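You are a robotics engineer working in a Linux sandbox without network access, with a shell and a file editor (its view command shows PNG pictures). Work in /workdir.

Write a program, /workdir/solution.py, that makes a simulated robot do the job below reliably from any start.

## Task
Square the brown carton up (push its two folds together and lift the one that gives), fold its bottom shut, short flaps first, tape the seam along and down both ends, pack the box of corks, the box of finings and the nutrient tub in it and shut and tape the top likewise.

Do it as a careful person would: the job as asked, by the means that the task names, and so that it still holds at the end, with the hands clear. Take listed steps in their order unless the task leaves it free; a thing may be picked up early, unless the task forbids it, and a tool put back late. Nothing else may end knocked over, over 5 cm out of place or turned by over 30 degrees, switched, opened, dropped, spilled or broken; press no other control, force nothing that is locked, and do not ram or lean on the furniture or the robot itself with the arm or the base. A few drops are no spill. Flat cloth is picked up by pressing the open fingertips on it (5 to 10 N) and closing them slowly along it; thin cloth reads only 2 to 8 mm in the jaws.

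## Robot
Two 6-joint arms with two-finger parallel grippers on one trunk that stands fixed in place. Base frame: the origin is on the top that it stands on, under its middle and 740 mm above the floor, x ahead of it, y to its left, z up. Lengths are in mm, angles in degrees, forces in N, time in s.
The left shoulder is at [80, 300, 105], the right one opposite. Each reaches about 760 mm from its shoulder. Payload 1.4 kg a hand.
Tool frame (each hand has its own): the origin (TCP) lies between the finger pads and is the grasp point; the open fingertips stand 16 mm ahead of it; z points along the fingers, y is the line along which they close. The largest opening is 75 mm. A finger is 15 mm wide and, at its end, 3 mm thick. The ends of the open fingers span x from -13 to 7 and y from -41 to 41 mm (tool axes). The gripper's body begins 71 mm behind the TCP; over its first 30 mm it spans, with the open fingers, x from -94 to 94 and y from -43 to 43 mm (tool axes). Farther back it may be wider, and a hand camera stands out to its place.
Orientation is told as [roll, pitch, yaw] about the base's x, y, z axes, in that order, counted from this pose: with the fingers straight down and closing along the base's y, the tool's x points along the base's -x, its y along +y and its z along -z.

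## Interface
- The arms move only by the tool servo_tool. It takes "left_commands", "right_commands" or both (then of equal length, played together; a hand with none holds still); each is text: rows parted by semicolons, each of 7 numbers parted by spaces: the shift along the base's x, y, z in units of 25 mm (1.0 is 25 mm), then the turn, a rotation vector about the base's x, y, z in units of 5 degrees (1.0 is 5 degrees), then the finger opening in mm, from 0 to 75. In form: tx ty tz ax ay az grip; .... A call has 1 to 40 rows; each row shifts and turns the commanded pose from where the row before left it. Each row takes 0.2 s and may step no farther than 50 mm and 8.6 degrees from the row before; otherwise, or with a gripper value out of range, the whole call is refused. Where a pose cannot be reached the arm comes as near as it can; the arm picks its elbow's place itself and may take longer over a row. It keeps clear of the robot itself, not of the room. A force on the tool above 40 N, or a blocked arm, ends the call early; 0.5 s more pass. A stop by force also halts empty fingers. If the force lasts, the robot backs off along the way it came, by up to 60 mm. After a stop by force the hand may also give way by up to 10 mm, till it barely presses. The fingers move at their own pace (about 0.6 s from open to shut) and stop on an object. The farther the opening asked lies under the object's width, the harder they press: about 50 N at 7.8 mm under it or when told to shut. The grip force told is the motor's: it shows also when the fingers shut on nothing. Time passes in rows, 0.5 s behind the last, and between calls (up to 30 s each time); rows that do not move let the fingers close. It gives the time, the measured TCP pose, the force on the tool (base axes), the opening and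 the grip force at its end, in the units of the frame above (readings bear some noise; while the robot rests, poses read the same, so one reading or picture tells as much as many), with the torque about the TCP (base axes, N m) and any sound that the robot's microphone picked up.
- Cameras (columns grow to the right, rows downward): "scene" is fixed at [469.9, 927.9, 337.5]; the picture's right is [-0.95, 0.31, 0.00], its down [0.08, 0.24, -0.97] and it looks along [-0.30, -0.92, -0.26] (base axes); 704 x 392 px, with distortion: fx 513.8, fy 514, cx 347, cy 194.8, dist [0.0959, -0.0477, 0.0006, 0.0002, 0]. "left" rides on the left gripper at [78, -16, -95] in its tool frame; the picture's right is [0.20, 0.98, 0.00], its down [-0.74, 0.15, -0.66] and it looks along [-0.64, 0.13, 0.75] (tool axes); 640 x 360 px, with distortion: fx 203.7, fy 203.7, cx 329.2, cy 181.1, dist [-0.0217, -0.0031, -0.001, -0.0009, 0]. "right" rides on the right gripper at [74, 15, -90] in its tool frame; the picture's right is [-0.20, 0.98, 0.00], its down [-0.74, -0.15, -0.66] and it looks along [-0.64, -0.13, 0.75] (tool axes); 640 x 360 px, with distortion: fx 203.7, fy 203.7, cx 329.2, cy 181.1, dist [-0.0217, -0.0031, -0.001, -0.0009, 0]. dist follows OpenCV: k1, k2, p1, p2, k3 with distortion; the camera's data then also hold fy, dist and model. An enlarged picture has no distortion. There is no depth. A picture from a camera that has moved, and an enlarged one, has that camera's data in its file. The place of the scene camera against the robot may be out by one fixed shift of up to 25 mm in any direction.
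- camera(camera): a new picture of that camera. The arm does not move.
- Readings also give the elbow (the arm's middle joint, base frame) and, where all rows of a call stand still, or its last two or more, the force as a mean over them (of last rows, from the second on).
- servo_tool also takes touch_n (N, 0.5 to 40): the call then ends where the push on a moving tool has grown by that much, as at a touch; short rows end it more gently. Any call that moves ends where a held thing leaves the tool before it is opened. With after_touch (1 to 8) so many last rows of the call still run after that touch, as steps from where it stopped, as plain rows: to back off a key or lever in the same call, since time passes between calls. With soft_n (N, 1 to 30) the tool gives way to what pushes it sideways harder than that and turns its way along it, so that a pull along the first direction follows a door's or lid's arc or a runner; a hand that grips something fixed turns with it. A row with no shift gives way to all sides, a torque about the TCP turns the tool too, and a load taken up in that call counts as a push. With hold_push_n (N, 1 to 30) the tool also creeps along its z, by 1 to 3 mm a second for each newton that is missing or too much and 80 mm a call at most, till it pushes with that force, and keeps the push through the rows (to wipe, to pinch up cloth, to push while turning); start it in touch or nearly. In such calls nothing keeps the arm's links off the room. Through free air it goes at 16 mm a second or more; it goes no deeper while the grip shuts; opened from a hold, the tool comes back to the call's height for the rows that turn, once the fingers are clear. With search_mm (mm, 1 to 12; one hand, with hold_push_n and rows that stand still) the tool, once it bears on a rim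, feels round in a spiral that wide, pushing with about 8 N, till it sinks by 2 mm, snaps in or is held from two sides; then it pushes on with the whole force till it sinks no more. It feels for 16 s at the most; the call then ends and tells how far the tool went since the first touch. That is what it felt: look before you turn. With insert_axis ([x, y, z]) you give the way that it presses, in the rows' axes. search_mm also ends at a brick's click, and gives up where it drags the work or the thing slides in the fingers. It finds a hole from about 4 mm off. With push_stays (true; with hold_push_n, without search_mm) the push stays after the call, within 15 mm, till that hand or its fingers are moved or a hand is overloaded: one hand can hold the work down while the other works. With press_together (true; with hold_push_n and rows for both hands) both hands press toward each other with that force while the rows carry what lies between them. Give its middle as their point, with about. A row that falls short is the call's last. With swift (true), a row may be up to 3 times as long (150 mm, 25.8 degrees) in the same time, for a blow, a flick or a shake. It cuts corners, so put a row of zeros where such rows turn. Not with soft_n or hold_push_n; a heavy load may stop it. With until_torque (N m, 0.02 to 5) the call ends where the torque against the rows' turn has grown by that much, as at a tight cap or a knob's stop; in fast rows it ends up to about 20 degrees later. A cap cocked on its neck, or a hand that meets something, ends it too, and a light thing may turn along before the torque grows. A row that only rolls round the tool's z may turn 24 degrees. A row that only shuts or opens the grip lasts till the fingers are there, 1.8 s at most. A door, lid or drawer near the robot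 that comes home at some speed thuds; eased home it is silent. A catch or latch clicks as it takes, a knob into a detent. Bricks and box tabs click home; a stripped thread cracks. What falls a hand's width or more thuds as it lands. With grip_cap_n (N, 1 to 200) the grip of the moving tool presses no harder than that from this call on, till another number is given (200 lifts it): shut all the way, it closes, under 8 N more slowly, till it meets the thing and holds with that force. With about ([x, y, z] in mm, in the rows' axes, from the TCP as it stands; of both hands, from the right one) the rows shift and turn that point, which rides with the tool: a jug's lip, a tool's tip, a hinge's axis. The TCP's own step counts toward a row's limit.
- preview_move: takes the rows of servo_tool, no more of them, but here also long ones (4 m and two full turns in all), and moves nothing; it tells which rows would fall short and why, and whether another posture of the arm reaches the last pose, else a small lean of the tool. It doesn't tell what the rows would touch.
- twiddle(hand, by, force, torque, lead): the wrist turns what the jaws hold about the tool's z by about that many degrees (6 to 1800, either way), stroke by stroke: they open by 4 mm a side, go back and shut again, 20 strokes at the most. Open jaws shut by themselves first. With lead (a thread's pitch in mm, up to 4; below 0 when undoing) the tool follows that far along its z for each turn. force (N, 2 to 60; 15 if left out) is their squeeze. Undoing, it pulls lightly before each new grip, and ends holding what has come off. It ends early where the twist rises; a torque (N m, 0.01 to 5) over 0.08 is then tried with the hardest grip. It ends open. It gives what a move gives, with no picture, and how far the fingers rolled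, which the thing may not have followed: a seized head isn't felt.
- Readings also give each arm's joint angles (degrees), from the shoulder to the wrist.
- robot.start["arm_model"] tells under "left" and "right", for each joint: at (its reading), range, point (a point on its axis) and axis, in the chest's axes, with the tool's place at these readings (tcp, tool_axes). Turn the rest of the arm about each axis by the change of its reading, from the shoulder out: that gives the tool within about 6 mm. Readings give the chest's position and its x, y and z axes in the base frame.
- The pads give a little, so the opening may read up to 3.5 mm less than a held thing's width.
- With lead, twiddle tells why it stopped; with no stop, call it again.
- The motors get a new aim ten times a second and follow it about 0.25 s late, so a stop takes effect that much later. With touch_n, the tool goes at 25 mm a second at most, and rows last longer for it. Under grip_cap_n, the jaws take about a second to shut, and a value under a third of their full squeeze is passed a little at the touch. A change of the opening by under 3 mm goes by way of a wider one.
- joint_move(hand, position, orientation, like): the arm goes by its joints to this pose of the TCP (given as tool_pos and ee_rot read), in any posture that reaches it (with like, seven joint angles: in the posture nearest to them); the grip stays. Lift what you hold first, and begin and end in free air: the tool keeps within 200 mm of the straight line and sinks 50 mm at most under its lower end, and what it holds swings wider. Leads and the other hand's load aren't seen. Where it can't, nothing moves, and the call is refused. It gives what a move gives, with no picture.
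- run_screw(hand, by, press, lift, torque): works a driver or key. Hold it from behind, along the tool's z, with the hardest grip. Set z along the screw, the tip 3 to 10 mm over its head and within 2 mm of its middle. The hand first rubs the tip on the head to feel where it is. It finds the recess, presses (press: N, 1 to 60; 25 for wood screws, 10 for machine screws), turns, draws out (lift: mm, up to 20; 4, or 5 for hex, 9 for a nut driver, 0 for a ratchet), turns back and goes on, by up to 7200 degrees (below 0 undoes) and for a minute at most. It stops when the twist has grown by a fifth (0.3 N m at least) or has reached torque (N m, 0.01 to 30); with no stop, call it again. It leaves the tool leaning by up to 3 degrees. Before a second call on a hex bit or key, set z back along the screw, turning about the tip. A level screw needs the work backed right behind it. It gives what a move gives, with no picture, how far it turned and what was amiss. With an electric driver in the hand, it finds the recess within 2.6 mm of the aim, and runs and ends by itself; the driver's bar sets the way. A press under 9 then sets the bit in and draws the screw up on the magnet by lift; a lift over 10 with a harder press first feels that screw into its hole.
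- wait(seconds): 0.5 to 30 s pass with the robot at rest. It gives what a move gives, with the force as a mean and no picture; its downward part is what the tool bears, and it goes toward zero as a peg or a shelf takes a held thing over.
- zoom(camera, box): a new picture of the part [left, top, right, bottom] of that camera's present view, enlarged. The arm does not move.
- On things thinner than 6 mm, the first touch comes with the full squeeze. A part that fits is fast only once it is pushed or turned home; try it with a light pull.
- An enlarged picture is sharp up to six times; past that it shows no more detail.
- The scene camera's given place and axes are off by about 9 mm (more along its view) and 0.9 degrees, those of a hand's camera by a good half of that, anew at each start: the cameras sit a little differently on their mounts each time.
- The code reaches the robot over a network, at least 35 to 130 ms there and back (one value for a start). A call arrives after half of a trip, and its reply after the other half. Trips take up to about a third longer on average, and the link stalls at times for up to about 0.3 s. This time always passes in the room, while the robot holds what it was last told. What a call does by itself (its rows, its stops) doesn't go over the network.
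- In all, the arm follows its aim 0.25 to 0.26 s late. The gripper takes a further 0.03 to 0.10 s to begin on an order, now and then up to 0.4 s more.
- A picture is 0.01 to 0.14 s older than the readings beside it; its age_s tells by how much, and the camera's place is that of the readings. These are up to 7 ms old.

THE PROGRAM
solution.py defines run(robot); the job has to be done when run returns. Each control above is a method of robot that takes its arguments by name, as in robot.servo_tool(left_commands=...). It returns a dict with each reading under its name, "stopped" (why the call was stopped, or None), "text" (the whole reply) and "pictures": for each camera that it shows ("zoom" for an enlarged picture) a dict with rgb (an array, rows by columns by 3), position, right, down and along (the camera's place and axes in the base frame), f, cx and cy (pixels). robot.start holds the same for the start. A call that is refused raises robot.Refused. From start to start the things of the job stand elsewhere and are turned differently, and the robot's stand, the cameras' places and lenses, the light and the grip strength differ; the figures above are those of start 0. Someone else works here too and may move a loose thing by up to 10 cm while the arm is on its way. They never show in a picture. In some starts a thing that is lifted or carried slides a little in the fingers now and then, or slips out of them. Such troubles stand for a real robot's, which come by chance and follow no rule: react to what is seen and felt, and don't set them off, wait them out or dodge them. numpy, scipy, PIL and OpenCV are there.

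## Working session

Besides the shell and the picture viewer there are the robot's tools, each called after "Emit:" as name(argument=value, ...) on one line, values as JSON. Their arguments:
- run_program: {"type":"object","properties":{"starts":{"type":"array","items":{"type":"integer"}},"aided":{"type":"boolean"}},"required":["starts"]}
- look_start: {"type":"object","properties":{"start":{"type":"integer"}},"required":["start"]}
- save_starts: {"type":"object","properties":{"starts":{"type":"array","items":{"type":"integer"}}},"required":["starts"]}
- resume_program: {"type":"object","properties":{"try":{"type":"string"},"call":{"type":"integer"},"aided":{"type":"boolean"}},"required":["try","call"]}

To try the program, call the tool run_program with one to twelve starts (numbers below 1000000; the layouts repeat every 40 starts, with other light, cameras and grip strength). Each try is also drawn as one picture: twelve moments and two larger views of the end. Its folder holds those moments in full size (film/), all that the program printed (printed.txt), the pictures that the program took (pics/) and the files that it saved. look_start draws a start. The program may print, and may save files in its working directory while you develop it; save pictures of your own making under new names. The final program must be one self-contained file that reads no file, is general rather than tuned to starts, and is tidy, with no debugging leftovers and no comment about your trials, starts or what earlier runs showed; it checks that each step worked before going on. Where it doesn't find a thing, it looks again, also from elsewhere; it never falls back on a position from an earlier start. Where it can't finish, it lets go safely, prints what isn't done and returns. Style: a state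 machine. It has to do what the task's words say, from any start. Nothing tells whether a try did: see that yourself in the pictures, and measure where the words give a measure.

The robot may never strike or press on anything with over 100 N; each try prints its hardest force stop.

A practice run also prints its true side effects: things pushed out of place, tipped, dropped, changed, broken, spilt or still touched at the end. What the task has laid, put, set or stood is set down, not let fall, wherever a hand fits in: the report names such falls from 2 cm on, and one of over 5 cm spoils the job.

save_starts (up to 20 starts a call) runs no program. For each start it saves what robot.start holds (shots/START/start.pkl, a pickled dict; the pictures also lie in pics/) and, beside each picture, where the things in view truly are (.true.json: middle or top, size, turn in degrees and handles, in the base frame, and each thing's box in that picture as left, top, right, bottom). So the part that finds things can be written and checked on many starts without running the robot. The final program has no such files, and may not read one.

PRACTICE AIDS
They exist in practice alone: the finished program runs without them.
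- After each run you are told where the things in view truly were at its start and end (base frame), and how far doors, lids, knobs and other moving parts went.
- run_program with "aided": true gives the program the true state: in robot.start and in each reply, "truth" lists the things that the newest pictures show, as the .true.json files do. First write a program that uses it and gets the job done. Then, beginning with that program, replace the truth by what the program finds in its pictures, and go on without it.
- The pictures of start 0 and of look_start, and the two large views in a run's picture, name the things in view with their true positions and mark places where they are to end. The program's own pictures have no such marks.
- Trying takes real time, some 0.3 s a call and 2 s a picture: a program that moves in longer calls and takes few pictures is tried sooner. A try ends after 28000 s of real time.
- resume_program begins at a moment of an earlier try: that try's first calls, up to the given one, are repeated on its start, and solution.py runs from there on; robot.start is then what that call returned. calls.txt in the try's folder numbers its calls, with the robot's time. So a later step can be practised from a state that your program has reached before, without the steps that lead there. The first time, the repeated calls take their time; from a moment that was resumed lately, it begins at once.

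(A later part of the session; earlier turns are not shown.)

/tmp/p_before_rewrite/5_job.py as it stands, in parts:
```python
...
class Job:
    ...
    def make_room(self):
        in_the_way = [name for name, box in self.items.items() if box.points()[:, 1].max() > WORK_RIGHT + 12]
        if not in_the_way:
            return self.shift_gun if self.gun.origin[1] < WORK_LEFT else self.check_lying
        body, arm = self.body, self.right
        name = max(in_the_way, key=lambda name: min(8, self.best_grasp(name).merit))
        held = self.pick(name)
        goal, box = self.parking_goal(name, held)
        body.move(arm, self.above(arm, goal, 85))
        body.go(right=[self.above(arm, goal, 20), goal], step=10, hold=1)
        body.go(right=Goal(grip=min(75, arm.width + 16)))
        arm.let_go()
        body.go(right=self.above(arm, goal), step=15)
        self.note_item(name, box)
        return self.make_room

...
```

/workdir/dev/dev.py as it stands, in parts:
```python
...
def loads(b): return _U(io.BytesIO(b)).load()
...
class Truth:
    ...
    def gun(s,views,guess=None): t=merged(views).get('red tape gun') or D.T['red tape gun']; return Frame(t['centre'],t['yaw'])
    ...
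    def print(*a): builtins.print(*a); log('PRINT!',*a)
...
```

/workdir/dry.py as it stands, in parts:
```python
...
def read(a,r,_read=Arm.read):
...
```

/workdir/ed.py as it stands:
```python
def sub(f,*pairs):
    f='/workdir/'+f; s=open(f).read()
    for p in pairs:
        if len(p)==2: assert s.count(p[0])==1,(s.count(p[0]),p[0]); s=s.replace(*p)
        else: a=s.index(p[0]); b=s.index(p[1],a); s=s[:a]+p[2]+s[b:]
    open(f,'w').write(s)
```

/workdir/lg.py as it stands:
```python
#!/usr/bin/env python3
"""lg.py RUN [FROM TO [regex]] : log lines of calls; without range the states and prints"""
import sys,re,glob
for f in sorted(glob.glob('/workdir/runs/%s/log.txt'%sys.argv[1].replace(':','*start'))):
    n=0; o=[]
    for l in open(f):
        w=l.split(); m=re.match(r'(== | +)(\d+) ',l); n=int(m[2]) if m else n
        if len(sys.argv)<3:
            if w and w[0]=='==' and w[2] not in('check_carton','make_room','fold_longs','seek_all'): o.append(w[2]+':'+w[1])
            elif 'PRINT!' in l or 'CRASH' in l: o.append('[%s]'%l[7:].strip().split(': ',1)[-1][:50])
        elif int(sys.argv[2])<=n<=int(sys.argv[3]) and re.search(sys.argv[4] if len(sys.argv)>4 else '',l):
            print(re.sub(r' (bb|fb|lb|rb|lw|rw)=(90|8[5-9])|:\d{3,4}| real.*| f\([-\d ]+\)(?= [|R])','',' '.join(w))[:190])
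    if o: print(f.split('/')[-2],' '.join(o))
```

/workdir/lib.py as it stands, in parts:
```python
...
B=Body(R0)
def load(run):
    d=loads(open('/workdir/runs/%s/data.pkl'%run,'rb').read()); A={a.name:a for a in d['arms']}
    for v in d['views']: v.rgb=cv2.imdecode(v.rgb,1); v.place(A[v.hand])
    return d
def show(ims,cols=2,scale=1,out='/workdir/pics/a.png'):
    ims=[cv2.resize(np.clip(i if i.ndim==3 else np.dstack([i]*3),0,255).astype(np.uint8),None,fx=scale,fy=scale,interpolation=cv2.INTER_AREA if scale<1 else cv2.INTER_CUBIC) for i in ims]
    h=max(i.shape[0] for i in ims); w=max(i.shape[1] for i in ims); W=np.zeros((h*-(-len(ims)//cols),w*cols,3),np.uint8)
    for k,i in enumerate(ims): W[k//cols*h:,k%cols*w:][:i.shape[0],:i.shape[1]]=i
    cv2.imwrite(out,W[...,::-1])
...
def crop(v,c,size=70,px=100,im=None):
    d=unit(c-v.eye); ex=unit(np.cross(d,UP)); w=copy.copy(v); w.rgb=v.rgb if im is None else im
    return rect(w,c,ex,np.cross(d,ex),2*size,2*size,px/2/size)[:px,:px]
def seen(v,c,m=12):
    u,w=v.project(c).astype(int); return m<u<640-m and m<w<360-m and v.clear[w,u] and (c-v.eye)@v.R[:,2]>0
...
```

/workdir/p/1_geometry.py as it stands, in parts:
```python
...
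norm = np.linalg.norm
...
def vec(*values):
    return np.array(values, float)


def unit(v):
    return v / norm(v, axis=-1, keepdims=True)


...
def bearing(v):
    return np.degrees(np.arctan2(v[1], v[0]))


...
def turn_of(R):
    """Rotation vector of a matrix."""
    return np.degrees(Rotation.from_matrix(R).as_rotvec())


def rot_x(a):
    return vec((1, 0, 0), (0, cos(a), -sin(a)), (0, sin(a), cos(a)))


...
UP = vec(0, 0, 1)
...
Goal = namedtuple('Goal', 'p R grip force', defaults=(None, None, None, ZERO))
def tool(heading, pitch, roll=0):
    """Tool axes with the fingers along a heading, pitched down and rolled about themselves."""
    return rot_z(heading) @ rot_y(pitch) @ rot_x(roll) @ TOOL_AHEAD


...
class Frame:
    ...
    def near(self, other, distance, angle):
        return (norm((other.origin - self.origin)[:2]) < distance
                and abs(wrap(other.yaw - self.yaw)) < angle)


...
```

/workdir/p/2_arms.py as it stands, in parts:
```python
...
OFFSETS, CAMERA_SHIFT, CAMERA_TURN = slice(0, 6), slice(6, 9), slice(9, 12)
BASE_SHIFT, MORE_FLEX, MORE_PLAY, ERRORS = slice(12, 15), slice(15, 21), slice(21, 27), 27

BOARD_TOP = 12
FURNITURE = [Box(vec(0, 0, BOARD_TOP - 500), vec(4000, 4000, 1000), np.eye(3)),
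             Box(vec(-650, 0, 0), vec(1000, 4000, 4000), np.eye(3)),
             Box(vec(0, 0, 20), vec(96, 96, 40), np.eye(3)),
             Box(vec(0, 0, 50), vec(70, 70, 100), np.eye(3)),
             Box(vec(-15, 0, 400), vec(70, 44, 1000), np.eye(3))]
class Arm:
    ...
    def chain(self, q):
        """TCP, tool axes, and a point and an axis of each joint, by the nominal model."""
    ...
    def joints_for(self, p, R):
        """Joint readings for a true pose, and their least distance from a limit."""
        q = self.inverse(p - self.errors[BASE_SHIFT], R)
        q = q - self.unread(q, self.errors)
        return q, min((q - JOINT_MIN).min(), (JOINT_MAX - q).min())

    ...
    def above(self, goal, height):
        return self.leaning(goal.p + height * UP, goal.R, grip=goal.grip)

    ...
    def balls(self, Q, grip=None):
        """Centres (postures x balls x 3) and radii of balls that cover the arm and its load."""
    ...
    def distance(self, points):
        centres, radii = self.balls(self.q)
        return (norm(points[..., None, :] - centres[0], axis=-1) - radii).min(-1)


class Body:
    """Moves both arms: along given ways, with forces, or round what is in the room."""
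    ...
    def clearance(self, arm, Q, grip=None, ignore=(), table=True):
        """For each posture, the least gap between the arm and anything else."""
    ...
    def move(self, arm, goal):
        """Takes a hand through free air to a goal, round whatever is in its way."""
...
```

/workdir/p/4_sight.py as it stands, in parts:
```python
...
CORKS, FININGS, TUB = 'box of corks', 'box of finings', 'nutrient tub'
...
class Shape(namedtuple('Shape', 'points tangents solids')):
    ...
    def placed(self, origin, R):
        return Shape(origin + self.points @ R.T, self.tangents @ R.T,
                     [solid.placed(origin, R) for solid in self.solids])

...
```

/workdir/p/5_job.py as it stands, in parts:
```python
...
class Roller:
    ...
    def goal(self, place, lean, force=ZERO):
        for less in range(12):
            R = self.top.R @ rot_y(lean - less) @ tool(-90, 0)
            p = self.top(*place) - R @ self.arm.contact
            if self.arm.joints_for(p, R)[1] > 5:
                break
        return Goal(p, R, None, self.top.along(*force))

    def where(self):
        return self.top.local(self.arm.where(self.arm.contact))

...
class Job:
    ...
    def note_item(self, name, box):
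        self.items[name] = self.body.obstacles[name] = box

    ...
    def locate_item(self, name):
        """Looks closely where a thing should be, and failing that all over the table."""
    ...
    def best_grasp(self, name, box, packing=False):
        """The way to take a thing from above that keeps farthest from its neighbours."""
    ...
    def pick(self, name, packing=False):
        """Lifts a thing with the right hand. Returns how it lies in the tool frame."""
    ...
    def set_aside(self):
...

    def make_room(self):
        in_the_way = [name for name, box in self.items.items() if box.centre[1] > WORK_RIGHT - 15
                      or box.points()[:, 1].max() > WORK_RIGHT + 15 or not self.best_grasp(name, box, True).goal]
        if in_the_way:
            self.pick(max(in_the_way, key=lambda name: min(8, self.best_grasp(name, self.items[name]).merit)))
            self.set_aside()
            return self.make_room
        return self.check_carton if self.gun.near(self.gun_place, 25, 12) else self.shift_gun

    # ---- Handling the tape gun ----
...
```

```bash
cd /workdir && ls runs/062_start2008 runs/062_start2008/film | tr '\n' ' '; cat build.py; sed -n 1,200p dev/dev.py | cut -c1-220
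```

```text
runs/062_start2008: calls.txt data.pkl film film.png log.txt pics printed.txt solution.py z0119.jpg z0192.jpg z0253.jpg z0313.jpg z0374.jpg z0434.jpg z0495.jpg  runs/062_start2008/film: 00_0s.png 01_36s.png 02_60s.png 03_101s.png 04_159s.png 05_201s.png 06_288s.png 07_363s.png 08_499s.png 09_693s.png 10_775s.png 11_885s.png #!/usr/bin/env python3
"""build.py [final] [truth=a,b|all] [resume=RUN:CALL[:state]] [stop=state] [shots=0] [extra=file]"""
import sys,glob,pickle,io
o=dict(a.split('=') if '=' in a else (a,1) for a in sys.argv[1:])
src=''.join(open(f).read() for f in sorted(glob.glob('/workdir/p/*.py')))
if 'final' not in o:
    tr=o.get('truth',''); tr=['board','item','gun','lying','erect'] if tr=='all' else [x for x in tr.split(',') if x]
    dev=open('/workdir/dev/dev.py').read(); res=None
    if 'resume' in o:
        G=dict(TRUTH=[]); exec(src+dev,G); res=[]
        for r in o['resume'].split(','):
            r=r.split(':'); res.append((int(r[1]),G['loads'](open('/workdir/runs/%s/data.pkl'%r[0],'rb').read())['states'][int(r[1])],r[2] if len(r)>2 else None))
    src+='\n\nTRUTH=%r; STOP=%r; SHOTS=%s; MAXSTATES=%s; MAXTROUBLES=%s\nRESUME=%r\n'%(tr,o.get('stop'),o.get('shots',1),o.get('max',100),o.get('troubles',6),res)+dev+(open(o['extra']).read() if 'extra' in o else '')
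open(o.get('out','/workdir/solution.py'),'w').write(src); compile(src,'solution.py','exec')


# ======================= DEV ONLY =======================
import pickle, time, traceback, copy, sys, io, resource
np.set_printoptions(precision=1, suppress=True, linewidth=200)
class D: entered=[]; key=ZERO; n=0; T={}; t=0; views=[]; states={}; track=[]; scene=None; state=''; job=None; looks=[]
def log(*a):
    with open('log.txt','a') as f: f.write(' '.join(map(str,a))+'\n')
I=lambda v: ' '.join('%d'%round(x) for x in v)
_CL=('Job','Body','Arm','Frame','Sight','View','Roller'); _NT=('Box','Goal','Grasp','Flaps','Match','Shape','Carton')
class _P(pickle.Pickler):
    def persistent_id(s,o):
        if isinstance(o,type) and o.__name__ in _CL+_NT: return o.__name__
        if D.job and o is D.job.body.robot: return 'robot'
class _U(pickle.Unpickler):
    def persistent_load(s,k): return None if k=='robot' else globals().get(k,D)
def dumps(o): f=io.BytesIO(); _P(f).dump(o); return f.getvalue()
def loads(b): return _U(io.BytesIO(b)).load()
def truths(r): return {t['name'].replace('brown carton ',''):t for t in r.get('truth') or []}
def key(r): return vec(*(r['left_tool_pos'] if 'left_tool_pos' in r else list(r['pictures'].values())[0]['position']))
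_call=Body.call
def call(s,control,**k):
    D.n+=1; r=_call(s,control,**k); D.key=key(r); D.last=truths(r); D.T.update(D.last); D.t=r.get('time',D.t); D.r=r if 'left_tool_pos' in r else D.r
    for l in r['text'].split('\n'):
        if not l.startswith(('time','left_','right_','chest','taken','stops so far','left joints allow','right joints allow','heard')) and 'times; it has' not in l and l.strip(): log('   >>',l[:250])
    return r
Body.call=call
def angles(T):
    o=[]
    for n,t in sorted(T.items()):
        if n=='back wall' or n=='right wall' and 'left wall' in T: continue
        if 'now' in t and abs(t['now'])>1.5: o.append(''.join(w[0] for w in n.split()[:2])+'=%d'%t['now'])
    try:
        p,R,a,c=truth_pose(T); o.append('C(%s) y%d'%(I(c if abs(R[2,0])>.5 else p),wrap(bearing(R[:,1]),180) if abs(R[2,0])>.5 else bearing(R[:,0])))
    except Exception: pass
    return ' '.join(o)
_play=Body.play
def play(s,paths,hold=0,**k):
    f=sys._getframe(1)
    while f.f_code.co_name in ('go','go_both','go_one','move','face','to','ease','approach_carton','pinch_flap'): f=f.f_back
    tag='%s:%d'%(f.f_code.co_name,f.f_lineno)
    n=max(map(len,paths.values()))
    (X,r1),(Z,r2)=[a.balls(np.array([paths[a][min(i,len(paths[a])-1)][0] for i in range(n)]) if a in paths else a.q) for a in s.arms]
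    d=(norm(X[:,:,None]-Z[:,None],axis=-1)-r1[:,None]-r2).min(); w=' NEAR!%d'%d if d<5 else ''
    for a,path in paths.items():
        Q=np.array([x[0] for x in path]); M=np.minimum(Q-JOINT_MIN,JOINT_MAX-Q)
        if M.min()<2: w+=' IK!%s j%d %d'%(a.name[0],M.min(0).argmin()+1,M.min())
        B,r=a.balls(Q); z=(B[...,2]-r)[:,r>15].min()
        if z<4 and not a.held: w+=' LOW!%s%d'%(a.name[0],z)
        for name,box in list(s.obstacles.items())+list(enumerate(FURNITURE))[2:]:
            g=(box.distance(B)-r).min()
            if name not in('carton','destination') and g<3 and f.f_code.co_name not in ('pick','reach_for','fetch_gun','settle','set_aside','lay_gun'): w+=' HIT!%s %s %d'%(a.name[0],name,g)
        g=(Box(a.shoulder+a.errors[BASE_SHIFT]+(5,0,-45),vec(110,90,170),np.eye(3)).distance(B)-r)[:,11:].min()
        if g<25: w+=' OWN!%s %d'%(a.name[0],g)
    try: _play(s,paths,hold,**k)
    finally:
        o=[]
        for a in s.arms:
            if a in paths:
                p,R=a.pose(); x=p+R@a.contact
                o.append('%s(%s) e(%s) r(%s) w%.1f'%(a.name[0].upper(),I(x),I(x-a.p-a.R@a.contact),I(turn_of(R@a.R.T)),a.width)+(' F(%s) f(%s)'%(I(a.force),I(D.r[a.name+'_wrist_force'])) if norm(a.force) else ''))
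            if a in paths: D.track.append((tag,a.name,a.q,a.measured,a.drift,a.force,a.mass,a.inverse(*a.aim),a.weight_torque(a.q),paths[a][-1][0]-paths[a][max(-2,-len(paths[a]))][0],hold))
        log(' ',D.n,tag,*o,'|',angles(D.last),' '.join(l[7:] for l in D.r.get('text','').split('\n') if l.startswith('heard')),w); keep()
def keep():
  if not D.job.survey_views: D.states[D.n]=dumps((D.job,D.state,{k:v for k,v in D.T.items() if k in ITEMS or k in ('red tape gun','packing board')},D.scene,{'key':D.key,**{k:v for k,v in D.r.items() if k not in ('picture
Body.play=play
_vinit=View.__init__
def vinit(v,*a):
    _vinit(v,*a); v.truth=D.last; v.n=D.n; v.state=D.state
    w=View.__new__(View); w.__dict__={k:x for k,x in v.__dict__.items() if k!='clear'}; w.rgb=cv2.imencode('.png',v.rgb)[1]; D.views.append(w); v.twin=w
View.__init__=vinit
def _spy(name,fmt):
    f=globals()[name]
    def g(*a,**k):
        t=time.time(); r=f(*a,**k); log('    #',name,fmt(r,*a,**k),'s%.2f'%D.score,'%ds'%(time.time()-t)); return r
    globals()[name]=g
_sure=sure
def sure(m,l,n): D.score=m.score; return _sure(m,l,n)
D.score=0
def _fc(r,views,**k):
    for v in views: v.twin.found=r.frame
    return '(%s) y%.1f o%d f(%s)'%(I(r.frame.origin),r.frame.yaw,r.opening,I(r.flaps))
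if 'STOP' in globals():
    _spy('find_carton',_fc); _spy('find_flat',_fc); _spy('find_gun',lambda r,*a:'(%s) y%.1f'%(I(r.origin),r.yaw))
    _spy('find_item',lambda r,v,name,*a,**k:'%s (%s) y%d t%d'%(name,I(r.centre),bearing(r.R[:,0]),np.degrees(np.arccos(min(1,abs(r.R[2,2]))))))
    _spy('refit_item',lambda r,v,n,b:'%.2f d(%s)'%(r.score,I(r.pose.centre-b.centre))); _spy('fit_held_gun',lambda r,*a:I(r[0]+r[1]@GUN_ROLLER)); _spy('bare_spots',lambda r,*a:r); _spy('carton_stays',lambda r,*a:r)
def shot(job):
    c=D.scene
    if not SHOTS or c is None or job.carton is None: return
    d=job.body.obstacles['destination'].centre-c['position']; z=d@c['along']; u=c['cx']+c['f']*d@c['right']/z; v=c['cy']+c['f']*d@c['down']/z; w=min(350,c['f']*350/z); h=w*392/704
    u=np.clip(u,w,704-w); v=np.clip(v,h,392-h)
    r=job.body.call('zoom',camera='scene',box=[int(u-w),int(v-h),int(u+w),int(v+h)])
    if 'zoom' in r['pictures']:
        im=np.ascontiguousarray(np.array(r['pictures']['zoom']['rgb'],np.uint8)[...,::-1]); cv2.putText(im,'%d %s'%(D.n,D.state),(5,25),0,.9,(0,255,255),2); cv2.imwrite('z%04d.jpg'%D.n,im)
def flush():
    V=D.views
    open('data.pkl','wb').write(dumps(dict(views=V,states=D.states,track=D.track,arms=D.job.body.arms,looks=D.looks)))
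_enter=Job.enter
def enter(s,state):
    D.state=state.__name__
    if D.state.startswith('check') or D.state in ('recover','seek_gun','return_gun','fold_top_longs'): shot(s)
    keep(); D.entered.append(D.state); log('==',D.n,D.state,'t=%d'%D.t,'real %d'%(time.time()-D.t0),'%dMB'%(resource.getrusage(0).ru_maxrss/1e3))
    if D.state==STOP or len(D.entered)>MAXSTATES or s.troubles>MAXTROUBLES or D.n>1100: raise KeyboardInterrupt
    return _enter(s,state)
Job.enter=enter
def truth_pose(T):
    a=T['left wall']['now'] if 'left wall' in T else T['right wall']['now'] if 'right wall' in T else 180-T['back wall']['now']
    d=vec(0,cos(a),sin(a)); n=vec(0,sin(a),-cos(a)); o=vec(0,0,2); M={'front':ZERO,'left':o+vec(0,-110,0)+75*d-2*n,'right':o+vec(0,110,0)+75*d+2*n,'back':2*o+150*d}; X=[]; Y=[]
    for k,t in T.items():
        w=k.split()
        if k=='brown carton': X.append(M['front']); Y.append(t['centre'])
        elif k=='inside': X.append(vec(44.5,0,77)); Y.append(t['top'])
        elif w[-1]=='wall': X.append(M[w[0]]); Y.append(t['centre'])
        elif w[-1]=='flap': X.append(M[w[0]]+vec((47 if w[0] in('left','right') else 50.5)*(1 if w[1]=='bottom' else -1),0,0)); Y.append(t['pivot'])
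    X=vec(*X); Y=vec(*Y); assert np.linalg.svd(X-X.mean(0))[1][1]>10
    R=Rotation.align_vectors(Y-Y.mean(0),X-X.mean(0))[0].as_matrix(); p=Y.mean(0)-R@X.mean(0)
    return p,R,a,p+R@(o+75*d)
def merged(views):
    T={}
    for v in views: T.update(v.truth)
    return T
class Truth:
    def board(s,views): t=merged(views)['packing board']; return Box(vec(*t['centre']),vec(*t['size']),rot_z(t['yaw']))
    def item(s,name,views,guess=None):
        t=merged(views).get(name) or D.T[name]; R=rot_z(t['yaw'])
        if t['tilt']>60: R=R@rot_x(90)
        return Box(vec(*t['centre']),ITEMS[name],R)
    def gun(s,views,guess=None): t=merged(views).get('red tape gun') or D.T['red tape gun']; return Frame(t['centre'],t['yaw'])
    def lying(s,views,guess=None,opening=0): p,R,a,c=truth_pose(merged(views)); return Frame((*p[:2],12),bearing(R[:,0])),a
    def erect(s,views,guess,shut=False):
        T=merged(views); p,R,a,c=truth_pose(T); F=Frame((*c[:2],guess.origin[2]),guess.yaw+wrap(bearing(R[:,1])-guess.yaw,180)); fl={}
        for k,t in T.items():
            if k.endswith('flap') and t['pivot'][2]>c[2]:
                x,y,_=F.local(vec(*t['pivot'])); fl[('far' if x>0 else 'near') if abs(x)>abs(y) else 'left' if y>0 else 'right']=t['now']
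        log('   erect',I(F.origin),'%.1f'%F.yaw,'z%d a%d'%(c[2],a),fl); return F,fl
def run(robot):
    global print
    import builtins
    def print(*a): builtins.print(*a); log('PRINT!',*a)
    D.t0=time.time(); D.r=robot.start; D.last=truths(robot.start); D.T.update(D.last)
    if RESUME:
        def gap(r):
            x=loads(r[1]); k=x[4].get('key',x[3]['position']); return norm(vec(*k)-key(robot.start))
        n,blob,other=min(RESUME,key=gap)
        job,name,T,D.scene,D.r=loads(blob); D.n=n; D.T.update(T); job.body.robot=robot; D.job=job; D.key=key(robot.start)
        for k,v in Job(type('R',(),{'start':D.r})).__dict__.items(): job.__dict__.setdefault(k,v)
        first=getattr(job,other or name)
    else:
        D.job=job=Job(robot); D.scene={k:v for k,v in robot.start['pictures']['scene'].items() if k!='rgb'}; first=job.survey
    if RESUME: Job.survey=lambda s: first
    try: job.run()
    except KeyboardInterrupt: print('STOPPED at',D.state)
    except Exception as e:
        log('CRASH!',traceback.format_exc()[-1200:]); print('CRASH in',D.state,repr(e)); D.state+='!'; shot(job)
    flush()
```

```bash
cd /workdir && grep -E ">>" runs/062_start2008/log.txt | cut -c1-330 | head -5; cat p/1_geometry.py p/2_arms.py > solution.py; cat >> solution.py <<'E'

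import pickle,time
def run(robot):
    b=Body(robot); a=b.right
    b.move(a,Goal(vec(150,-90,200),tool(120,80),58))
    rng=np.random.default_rng(0); out=[]; t0=time.time()
    while len(out)<260 and time.time()-t0<500:
        p=vec(rng.uniform(60,130),rng.uniform(-90,40),rng.uniform(22,70)); R=tool(rng.uniform(0,180),rng.uniform(55,115))@rot_x(rng.uniform(-20,20))
        q,m=a.joints_for(p,R)
        if m<5: continue
        X,r=a.balls(q); g=min((bx.distance(X)-r).min() for bx in FURNITURE[2:])
        if not -22<g<22: continue
        P,Rr=a.chain(q)[:2]; p0,R0=a.aim
        mid=P+vec(60,0,40)
        rows=' '.join('%.4f'%v for v in (*(mid-p0)/25,*turn_of(Rr@R0.T)/5,58))+';'+' '.join('%.4f'%v for v in (*(P-mid)/25,0,0,0,58))
        try: t=robot.preview_move(right_commands=rows)
        except robot.Refused as e: t=dict(text='REF '+str(e))
        out.append((q,g,t['text'],list(t.keys())))
    pickle.dump(out,open('pv.pkl','wb'))
E

```

```text
   >> right hand out of reach, approached as far as the arm can: row 1 (row 1: the arm would meet the robot's body; short by 13.0 mm and 1.0 degrees)
   >> right hand out of reach, approached as far as the arm can: row 1 (row 1: the arm would meet the robot's body; short by 15.0 mm and 1.0 degrees)
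   >> right hand out of reach, approached as far as the arm can: row 1 (row 1: the arm would meet the robot's body; short by 17.0 mm and 1.0 degrees)
   >> right hand out of reach, approached as far as the arm can: row 1 (row 1: the arm would meet the robot's body; short by 12.0 mm and 0.0 degrees)
   >> right hand out of reach, approached as far as the arm can: row 1 (row 1: the arm would meet the robot's body; short by 10.0 mm and 0.0 degrees)
```

Emit:
run_program(starts=[2008], aided=true)

```text
start 2008: the program ran to its end; ended at 39 s after 261 calls; force stops 0; side effects: none; picture: runs/065_start2008/film.png
truly, at the start (base frame, mm): brown carton middle [331.0, 157.0, 14.0], turned 87.0 degrees; box of corks middle [221.0, -16.0, 37.0], turned 28.0 degrees; brown carton inside top [375.0, 154.0, 91.0], turned 87.0 degrees; box of finings middle [82.0, -17.0, 18.0], turned -84.0 degrees; nutrient tub middle [219.0, -147.0, 44.0], turned 99.0 degrees; brown carton back bottom flap middle [429.0, 301.0, 23.0], turned to 0.0 degrees (shut 90.0, open 0.0); brown carton back wall middle [340.0, 306.0, 23.0], turned to 178.0 degrees (shut 90.0, open 0.0); packing board middle [315.0, 233.0, 6.0], turned 87.0 degrees; brown carton back top flap middle [251.0, 312.0, 23.0], turned to 0.0 degrees (shut 90.0, open 0.0); brown carton front bottom flap middle [420.0, 151.0, 14.0], turned to 0.0 degrees (shut 90.0, open 0.0); brown carton left bottom flap middle [414.0, 117.0, 20.0], turned to 0.0 degrees (shut 90.0, open 0.0); brown carton left wall middle [329.0, 122.0, 20.0], turned to 2.0 degrees (shut 90.0, open 0.0); brown carton front top flap middle [242.0, 162.0, 14.0], turned to 0.0 degrees (shut 90.0, open 0.0); brown carton left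 top flap middle [244.0, 127.0, 20.0], turned to 0.0 degrees (shut 90.0, open 0.0); red tape gun middle [331.0, 545.0, 41.0], turned -178.0 degrees
truly, at the end (base frame, mm): brown carton middle [331.0, 157.0, 14.0], turned 87.0 degrees; box of corks middle [221.0, -16.0, 37.0], turned 28.0 degrees; brown carton inside top [375.0, 154.0, 91.0], turned 87.0 degrees; box of finings middle [82.0, -17.0, 18.0], turned -84.0 degrees; nutrient tub middle [219.0, -147.0, 44.0], turned 99.0 degrees; brown carton back bottom flap middle [429.0, 301.0, 23.0], turned to 0.0 degrees (shut 90.0, open 0.0); brown carton back wall middle [340.0, 306.0, 23.0], turned to 178.0 degrees (shut 90.0, open 0.0); packing board middle [315.0, 233.0, 6.0], turned 87.0 degrees; brown carton back top flap middle [251.0, 312.0, 23.0], turned to 0.0 degrees (shut 90.0, open 0.0); brown carton front bottom flap middle [420.0, 151.0, 14.0], turned to 0.0 degrees (shut 90.0, open 0.0); brown carton left bottom flap middle [414.0, 117.0, 20.0], turned to 0.0 degrees (shut 90.0, open 0.0); brown carton left wall middle [329.0, 122.0, 20.0], turned to 2.0 degrees (shut 90.0, open 0.0); brown carton front top flap middle [242.0, 162.0, 14.0], turned to 0.0 degrees (shut 90.0, open 0.0); brown carton left top flap middle [244.0, 127.0, 20.0], turned to 0.0 degrees (shut 90.0, open 0.0); red tape gun middle [331.0, 545.0, 41.0], turned -178.0 degrees
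truly, parts that move: brown carton back bottom flap turns from 90 (shut) to 0 (open) degrees: 0 at the start, 0 to 0 on the way, 0 at the end; brown carton back wall turns from 90 (shut) to 0 (open) degrees: 178 at the start, 178 to 178 on the way, 178 at the end; brown carton back top flap turns from 90 (shut) to 0 (open) degrees: 0 at the start, 0 to 0 on the way, 0 at the end; brown carton front bottom flap turns from 90 (shut) to 0 (open) degrees: 0 at the start, 0 to 0 on the way, 0 at the end; brown carton left bottom flap turns from 90 (shut) to 0 (open) degrees: 0 at the start, 0 to 0 on the way, 0 at the end; brown carton left wall turns from 90 (shut) to 0 (open) degrees: 2 at the start, 2 to 2 on the way, 2 at the end; brown carton front top flap turns from 90 (shut) to 0 (open) degrees: 0 at the start, 0 to 0 on the way, 0 at the end; brown carton left top flap turns from 90 (shut) to 0 (open) degrees: 0 at the start, 0 to 0 on the way, 0 at the end
```

```bash
cd /workdir && python3 - <<'E'
import pickle,re,collections
o=pickle.load(open('runs/065_start2008/pv.pkl','rb'))
print(o[0][3])
c=collections.Counter(re.sub(r'[-\d.]+','#',t) for _,_,t,_ in o)
for k,v in c.most_common(8): print(v,k[:500])
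import numpy as np
g=np.array([x[1] for x in o]); bad=np.array(['short' in x[2] for x in o])
for lo in range(-22,22,4): m=(g>=lo)&(g<lo+4); print(lo,m.sum(),bad[m].sum(),end=' | ')
E
```

```text
['stopped', 'text', 'every row is in reach', 'truth', 'pictures']
189 every row is in reach
39 right hand would fall short: row # (row #: the arm would meet the robot's body; short by # mm and # degrees; no clear posture reaches the last pose from here; it does with the tool turned by [#, #, #] degrees about the base axes)
20 right hand would fall short: row # (row #: the arm would meet the robot's body; short by # mm and # degrees; no clear posture reaches the last pose from here)
11 right hand would fall short: row # (row #: joint # at its end (# is at the shoulder); short by # mm and # degrees; another posture of the arm reaches the last pose)
1 right hand would fall short: row #, # (row #: joint # at its end (# is at the shoulder); short by # mm and # degrees; no clear posture reaches the last pose from here; it does with the tool turned by [#, #, #] degrees about the base axes)
-22 27 17 | -18 19 12 | -14 34 21 | -10 26 7 | -6 31 2 | -2 27 3 | 2 23 3 | 6 20 1 | 10 14 2 | 14 18 2 | 18 21 1 | 
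```

```bash
cd /workdir && cat > /tmp/t3.py <<'E'
exec(open('/workdir/lib.py').read())
d=load('062_start2008'); V=[v for v in d['views'] if 185<v.n<245]
c=vec(50,-10,40)
V=[v for v in V if seen(v,c) and norm(v.eye-c)<330]
print([v.n for v in V]); show([crop(v,c,110,330) for v in V[:6]],3)
E
OMP_NUM_THREADS=1 python3 /tmp/t3.py
```

```text
[188, 230, 233, 236]
```

View /workdir/pics/a.png

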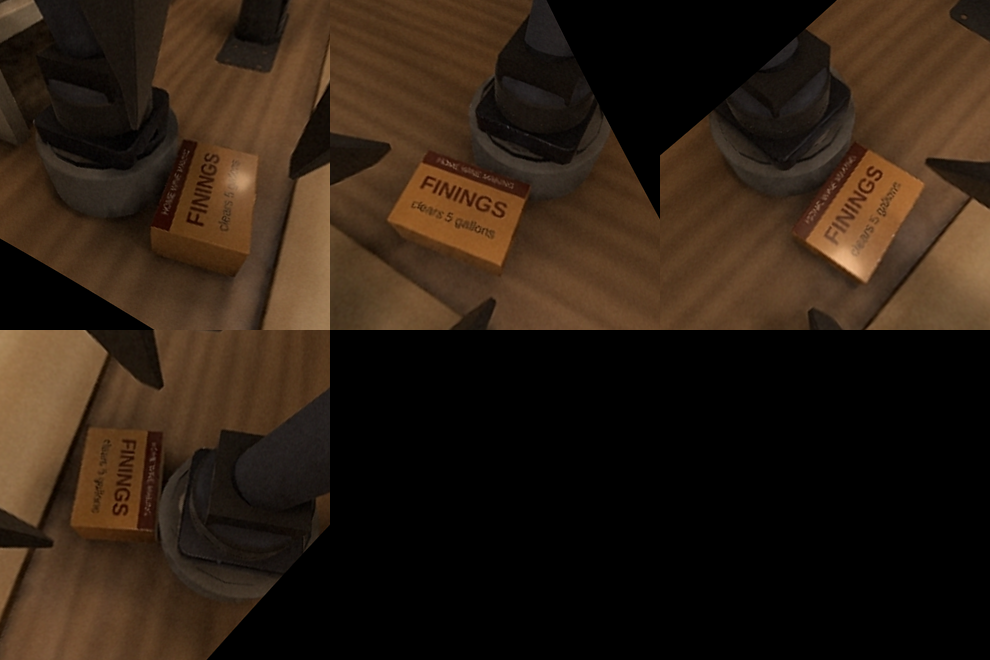

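```bash
cd /workdir && grep -n "^ITEMS" -A2 p/4_sight.py; cat > /tmp/t4.py <<'E'
exec(open('/workdir/lib.py').read())
o=[x for x in pickle.load(open('runs/065_start2008/pv.pkl','rb')) if 'joint' not in x[2]]
a=B.right; Q=np.array([x[0] for x in o]); bad=np.array(['body' in x[2] for x in o]); X,r=a.balls(Q,58)
g=np.array([x[1] for x in o])
print('old',[(lo,int(((g>=lo)&(g<lo+4)).sum()),int(bad[(g>=lo)&(g<lo+4)].sum())) for lo in range(-22,22,4)])
def cyl(X,c,R,h):
    d=np.stack([norm(X[...,:2]-c,axis=-1)-R,X[...,2]-h],-1); return norm(np.maximum(d,0),axis=-1)+np.minimum(d.max(-1),0)
from scipy.optimize import differential_evolution as de
def G(p): return np.min([(cyl(X,p[:2],p[2],p[3])-r).min(1),(cyl(X,p[:2],p[4],p[5])-r).min(1),(cyl(X,p[:2],p[6],900)-r).min(1)],0)
def f(p): return np.log1p(np.exp(np.where(bad,1,-1)*G(p)/1.5)).sum()
R=de(f,[(-20,20),(-20,20),(20,70),(10,60),(10,60),(50,150),(0,40)],seed=0,maxiter=60,popsize=12); print(R.x,R.fun,((G(R.x)<0)!=bad).sum())
d=load('062_start2008'); j=loads(d['states'][245])[0]; print(j.right.errors[BASE_SHIFT],j.right.errors[OFFSETS])
gr=j.best_grasp(FININGS,j.items[FININGS]); print(gr.merit,gr.goal.p,gr.goal.R.round(2),gr.width,gr.goal.grip)
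for h in (70,32,0):
  for grip in (75,60):
    go=j.right.above(gr.goal,h); q=j.right.joints_for(go.p,go.R)[0]; X,r=a.balls(q,grip); print(h,grip,G(R.x),j.body.clearance(j.right,q,grip,(FININGS,),False))
E
OMP_NUM_THREADS=1 python3 /tmp/t4.py
```

```text
13:ITEMS = {CORKS: vec(92, 48, 50), FININGS: vec(75, 36, 55), TUB: vec(50, 50, 64)}
14-
15-# How much a pixel has of a thing's telling colour, from its red over green and green over blue.
old [(-22, 26, 16), (-18, 18, 11), (-14, 33, 20), (-10, 26, 7), (-6, 31, 2), (-2, 26, 2), (2, 21, 1), (6, 19, 0), (10, 12, 0), (14, 16, 0), (18, 20, 0)]
[ 0.  -2.7 51.7 48.6 23.9 97.7  3.4] 67.79865188868538 30
[12.7  3.8  2. ] [ 0.   0.2 -0.   2.1 -0.5 -2.3]
-15.859470768570576 [ 85.1 -29.   30.6] [[ 0.1 -1.  -0.2]
 [-1.  -0.1  0.2]
 [-0.2  0.2 -1. ]] 55.0 75
70 75 [4.8] [-2.1]
70 60 [10.3] [3.3]
32 75 [-2.9] [-3.2]
32 60 [4.3] [2.]
0 75 [-19.7] [-11.]
0 60 [-13.7] [-6.4]
```

```bash
cd /workdir && python3 - <<'E'
from ed import sub
sub('p/5_job.py',("""        if in_the_way:
            self.pick(max(in_the_way, key=lambda name: min(8, self.best_grasp(name, self.items[name]).merit)))
            self.set_aside()
            return self.make_room
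        return self.check_carton if self.gun.near(self.gun_place, 25, 12) else self.shift_gun
""","""        if not in_the_way:
            return self.check_carton if self.gun.near(self.gun_place, 25, 12) else self.shift_gun
        merits = {name: min(8, self.best_grasp(name, self.items[name]).merit) for name in in_the_way}
        name = max(merits, key=merits.get)
        if merits[name] < -4 and self.items[name].distance(20 * UP) < FOOT_RADIUS + 12:
            self.push_clear(name)
        else:
            self.pick(name)
            self.set_aside()
        return self.make_room
"""),("""    def make_room(self):
""","""    def push_clear(self, name):
        \"\"\"Pushes a thing along its length, away from the robot's foot that leaves no room for a finger.\"\"\"
        body, arm, box = self.body, self.right, self.items[name]
        along = (box.size * (np.abs(box.R[2]) < .7)).argmax()
        way, outward = unit(box.R[:, along] * (1, 1, 0)) * -np.sign(box.R[1, along]), vec(1, 0, 0)
        behind = box.centre * (1, 1, 0) - (box.size[along] / 2 + 20) * way + 5 * outward + 30 * UP
        start = Goal(behind, tool(bearing(-way), 90), 20)
        body.move(arm, arm.above(start, 80))
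        body.go(right=[start, Goal(behind + 70 * way + 8 * outward), Goal(behind + 55 * way + 80 * UP)], step=8)
        self.note_item(name, box.placed(55 * way, np.eye(3)))
        self.locate_item(name)

    def make_room(self):
"""))
sub('p/2_arms.py',("BOARD_TOP = 12\n","BOARD_TOP, FOOT_RADIUS = 12, 55\n"))
E
for s in 2007 2009 2010 2019; do echo == $s; grep -B3 -A30 "does not seem" runs/062_start$s/log.txt | grep -E "refit|PRINT|find_item|reach_for" | cut -c1-75 | head -8; done; for s in 2002 2007 2009 2019 2026; do ./lg.py 062:$s; done | sed -E 's/survey.*stand_up:[0-9]+//; s/tape_near_end:[0-9]+ tape_seam:[0-9]+ tape_far_end:[0-9]+/TAPE/g'
```

```text
== 2007
  113 reach_for:1463 R(122 -142 109) e(2 0 1) r(0 0 0) w74.8 | lw=2 C(361 8
    # refit_item 0.14 d(-17 7 0) s0.59 0s
PRINT! make_room: the box of finings does not seem to be where it was
    # find_item box of corks (246 -321 27) y0 t1 s0.58 0s
    # find_item box of finings (58 -104 33) y143 t1 s0.57 0s
    # find_item nutrient tub (291 -100 45) y0 t1 s0.67 0s
  168 reach_for:1463 R(66 -110 109) e(1 -1 0) r(0 0 0) w74.8 | lw=2 C(361 8
    # refit_item 0.54 d(1 0 0) s0.67 0s
== 2009
  100 reach_for:1463 R(515 -169 98) e(1 0 0) r(0 0 0) w75.1 | lw=2 C(370 43
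    # refit_item 0.33 d(3 -3 0) s0.62 0s
PRINT! make_room: the box of corks does not seem to be where it was
    # find_item box of corks (516 -172 23) y87 t85 s0.51 1s
    # find_item box of finings (131 -120 32) y137 t6 s0.54 0s
    # find_item nutrient tub (393 -196 42) y0 t1 s0.61 0s
  155 reach_for:1463 R(518 -172 96) e(1 -1 0) r(0 0 0) w75.1 | lw=2 C(370 4
    # refit_item 0.29 d(11 0 0) s0.61 0s
== 2010
  100 reach_for:1463 R(267 -84 111) e(1 1 0) r(0 0 0) w75.0 | lw=2 C(315 70
    # refit_item 0.13 d(-13 21 0) s0.59 0s
PRINT! make_room: the box of corks does not seem to be where it was
    # find_item box of corks (216 -151 38) y165 t0 s0.66 0s
== 2019
  126 reach_for:1463 R(354 29 124) e(-2 2 1) r(0 0 0) w74.8 | lw=2 C(353 19
    # refit_item 0.09 d(13 -2 0) s0.61 0s
PRINT! make_room: the nutrient tub does not seem to be where it was
    # find_item box of corks (236 -323 27) y0 t0 s0.72 0s
    # find_item box of finings (340 -321 27) y0 t0 s0.61 0s
    # find_item nutrient tub (367 -27 41) y0 t0 s0.66 0s
  181 reach_for:1463 R(369 -23 120) e(0 2 -2) r(0 0 0) w74.8 | lw=2 C(353 1
    # refit_item 0.71 d(2 2 0) s0.66 0s
062_start2002  fold_bottom_shorts:222 slide_carton:241 fold_bottom_longs:263 hold_shut:272 check_shut:275 take_gun:281 tape_near_end:293 [the roller of the tape gun does not follow the car] recover:304 check_tape:379 [The bottom lacks tape at 16 spots.] fold_bottom_longs:411 hold_shut:420 check_shut:423 [a long flap has sprung up again] recover:430 fold_bottom_longs:495 hold_shut:504 check_shut:507 [a long flap has sprung up again] recover:514 fold_bottom_longs:578 hold_shut:587 check_shut:590 [a long flap has sprung up again] recover:597 fold_bottom_longs:661 hold_shut:670 check_shut:673 take_gun:679 tape_near_end:694 tape_seam:717 [the right hand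 cannot reach [489. -44. 224.]] recover:724 check_tape:796 [The bottom lacks tape at 11 spots.] hold_again:816 check_shut:823 take_gun:829 tape_near_end:842 tape_seam:864 [the right hand cannot reach [494. -42. 224.]] recover:871 check_tape:946 [taping the bottom, packing the box of corks, packi]
062_start2007  fold_bottom_shorts:278 slide_carton:298 fold_bottom_longs:320 hold_shut:329 check_shut:332 take_gun:338 tape_near_end:351 [the roller of the tape gun does not follow the car] recover:361 check_tape:437 [the carton is not to be seen] recover:493 [the carton is not to be seen] recover:549 [the carton is not to be seen] recover:603 [the carton is not to be seen] recover:659 [the carton is not to be seen] recover:712 [STOPPED at recover]
062_start2009  fold_bottom_shorts:276 slide_carton:295 fold_bottom_longs:316 hold_shut:325 check_shut:328 take_gun:334 tape_near_end:346 [the roller of the tape gun does not follow the car] recover:356 check_tape:433 [The bottom lacks tape at 17 spots.] fold_bottom_longs:463 [the long flaps catch on the short ones] recover:470 fold_bottom_longs:536 [the long flaps catch on the short ones] recover:543 fold_bottom_longs:609 [the long flaps catch on the short ones] recover:616 fold_bottom_longs:682 [the carton does not seem to be where it was] recover:688 fold_bottom_longs:752 [the long flaps catch on the short ones] recover:759 [STOPPED at recover]
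062_start2019  fold_bottom_shorts:277 slide_carton:297 fold_bottom_longs:319 hold_shut:328 check_shut:331 take_gun:337 tape_near_end:350 [the roller of the tape gun does not follow the car] recover:361 check_tape:439 [The bottom lacks tape at 14 spots.] fold_bottom_longs:505 [the long flaps catch on the short ones] recover:512 fold_bottom_longs:578 [the long flaps catch on the short ones] recover:585 fold_bottom_longs:651 [the long flaps catch on the short ones] recover:658 fold_bottom_longs:725 [the carton does not seem to be where it was] recover:731 fold_bottom_longs:796 [the long flaps catch on the short ones] recover:803 [STOPPED at recover]
062_start2026  fold_bottom_shorts:241 slide_carton:260 fold_bottom_longs:281 hold_shut:290 check_shut:293 take_gun:299 tape_near_end:311 [the roller of the tape gun does not follow the car] recover:322 check_tape:401 [The bottom lacks tape at 17 spots.] fold_bottom_longs:431 [the carton does not seem to be where it was] recover:437 fold_bottom_longs:502 [the right hand cannot reach [562.  76. 266.]] recover:503 fold_bottom_longs:565 [the right hand cannot reach [563.  76. 266.]] recover:566 fold_bottom_longs:629 [the right hand cannot reach [562.  78. 266.]] recover:630 fold_bottom_longs:692 [the right hand cannot reach [562.  76. 266.]] recover:693 fold_bottom_longs:755 [the right hand cannot reach [560.  76. 265.]] recover:756 [STOPPED at recover]
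```

```bash
cd /workdir && ./lg.py 062:2009 455 470 | cut -c1-200; ./lg.py 062:2009 530 543 | cut -c1-200; echo; ./lg.py 062:2002 408 430 | cut -c1-200
```

```text
455 inspect R(239 -105 316) e(1 -3 -6) r(-1 1 0) w75.1 | bb=53 fb=52 C(446 10 139) y50
459 inspect L(391 142 276) e(3 2 2) r(0 0 0) w74.8 | bb=53 fb=52 C(446 10 139) y50
460 inspect R(412 -134 243) e(1 -2 -5) r(0 1 0) w75.1 | bb=53 fb=52 C(446 10 139) y50
# find_carton (451 10 189) y50.4 o86 f(55 69 55 89) s0.47 5s
== 463 fold_longs t=915
== 463 fold_bottom_longs t=915
464 fold_bottom_longs R(521 -9 219) e(-19 -13 -38) r(3 -6 0) w60.0 | bb=65 fb=52 C(445 13 138) y49 IK!r j3 -1
465 fold_bottom_longs L(432 64 258) e(2 0 1) r(0 0 0) w0.0 | bb=71 fb=52 C(444 13 138) y49
# carton_stays True s0.47 0s
469 fold_bottom_longs L(445 54 235) e(2 1 -2) r(0 0 0) w0.0 R(482 4 205) e(-16 -8 -33) r(2 -2 0) w60.0 | bb=84 fb=52 C(444 13 138) y49 IK!r j3 -1
PRINT! fold_bottom_longs: the long flaps catch on the short ones
== 470 recover t=936
532 inspect L(378 128 265) e(2 0 2) r(0 0 0) w75.1 | bb=53 fb=52 C(444 13 139) y49
533 inspect R(433 -119 270) e(2 -3 0) r(0 0 0) w75.1 | bb=53 fb=52 C(444 13 139) y49
# find_carton (447 14 189) y49.6 o88 f(55 93 54 90) s0.49 5s
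== 536 fold_longs t=1062
== 536 fold_bottom_longs t=1062
537 fold_bottom_longs R(519 -3 218) e(-18 -10 -40) r(3 -4 0) w60.0 | bb=67 fb=52 ft=2 lw=92 C(440 25 138) y48 IK!r j3 -1
538 fold_bottom_longs L(428 68 258) e(2 -1 1) r(0 0 0) w0.0 | bb=65 fb=52 ft=2 lw=92 C(440 25 138) y48
# carton_stays True s0.49 0s
542 fold_bottom_longs L(440 58 238) e(2 0 0) r(0 0 0) w0.0 R(474 4 206) e(-19 -11 -32) r(1 0 0) w60.0 | bb=83 fb=52 lw=92 C(440 25 138) y48 IK!r j3 -1
PRINT! fold_bottom_longs: the long flaps catch on the short ones
== 543 recover t=1080

408 inspect R(406 -125 243) e(-1 0 0) r(-1 0 0) w74.9 | bb=53 fb=53 ft=1 C(424 1 139) y27
# find_carton (429 0 189) y28.2 o88 f(55 93 54 89) s0.49 8s
== 411 fold_longs t=821
== 411 fold_bottom_longs t=821
412 fold_bottom_longs R(510 -39 258) e(0 0 1) r(0 0 0) w60.2 | bb=53 fb=53 ft=1 C(424 1 139) y27
413 fold_bottom_longs L(431 58 256) e(1 -1 -1) r(0 0 0) w0.0 | bb=53 fb=53 ft=1 C(424 1 139) y27
# carton_stays True s0.49 0s
417 fold_bottom_longs L(438 45 240) e(1 0 2) r(0 0 0) w0.0 R(475 -15 237) e(2 1 -2) r(0 0 0) w60.2 | bb=53 fb=53 ft=1 C(424 1 139) y27
418 fold_bottom_longs L(444 28 193) e(-3 0 -5) r(1 1 0) w0.0 F(0 0 -9) R(462 1 192) e(-3 0 -6) r(-1 1 0) w60.2 F(0 0 -9) | C(424 0 138) y28
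420 fold_bottom_longs L(419 48 193) e(0 0 -5) r(1 1 0) w0.0 F(0 0 -9) | C(424 1 138) y28
== 420 hold_shut t=851
421 hold_shut R(482 27 191) e(-4 -1 -7) r(-1 1 0) w74.9 F(0 0 -13) | ft=6 C(421 7 138) y27
422 hold_shut L(393 94 269) e(0 -3 4) r(0 0 0) w0.0 | ft=6 C(421 7 138) y27
== 423 check_shut t=858
424 inspect L(264 157 307) e(-1 -3 1) r(0 0 0) w74.9 | ft=5 C(421 7 138) y27
427 inspect L(387 126 279) e(2 -1 3) r(0 0 0) w74.9 | ft=5 C(421 7 138) y28
# find_carton (427 5 189) y28.3 o88 f(12 3 92 90) s0.38 4s
PRINT! check_shut: a long flap has sprung up again
== 430 recover t=869
```

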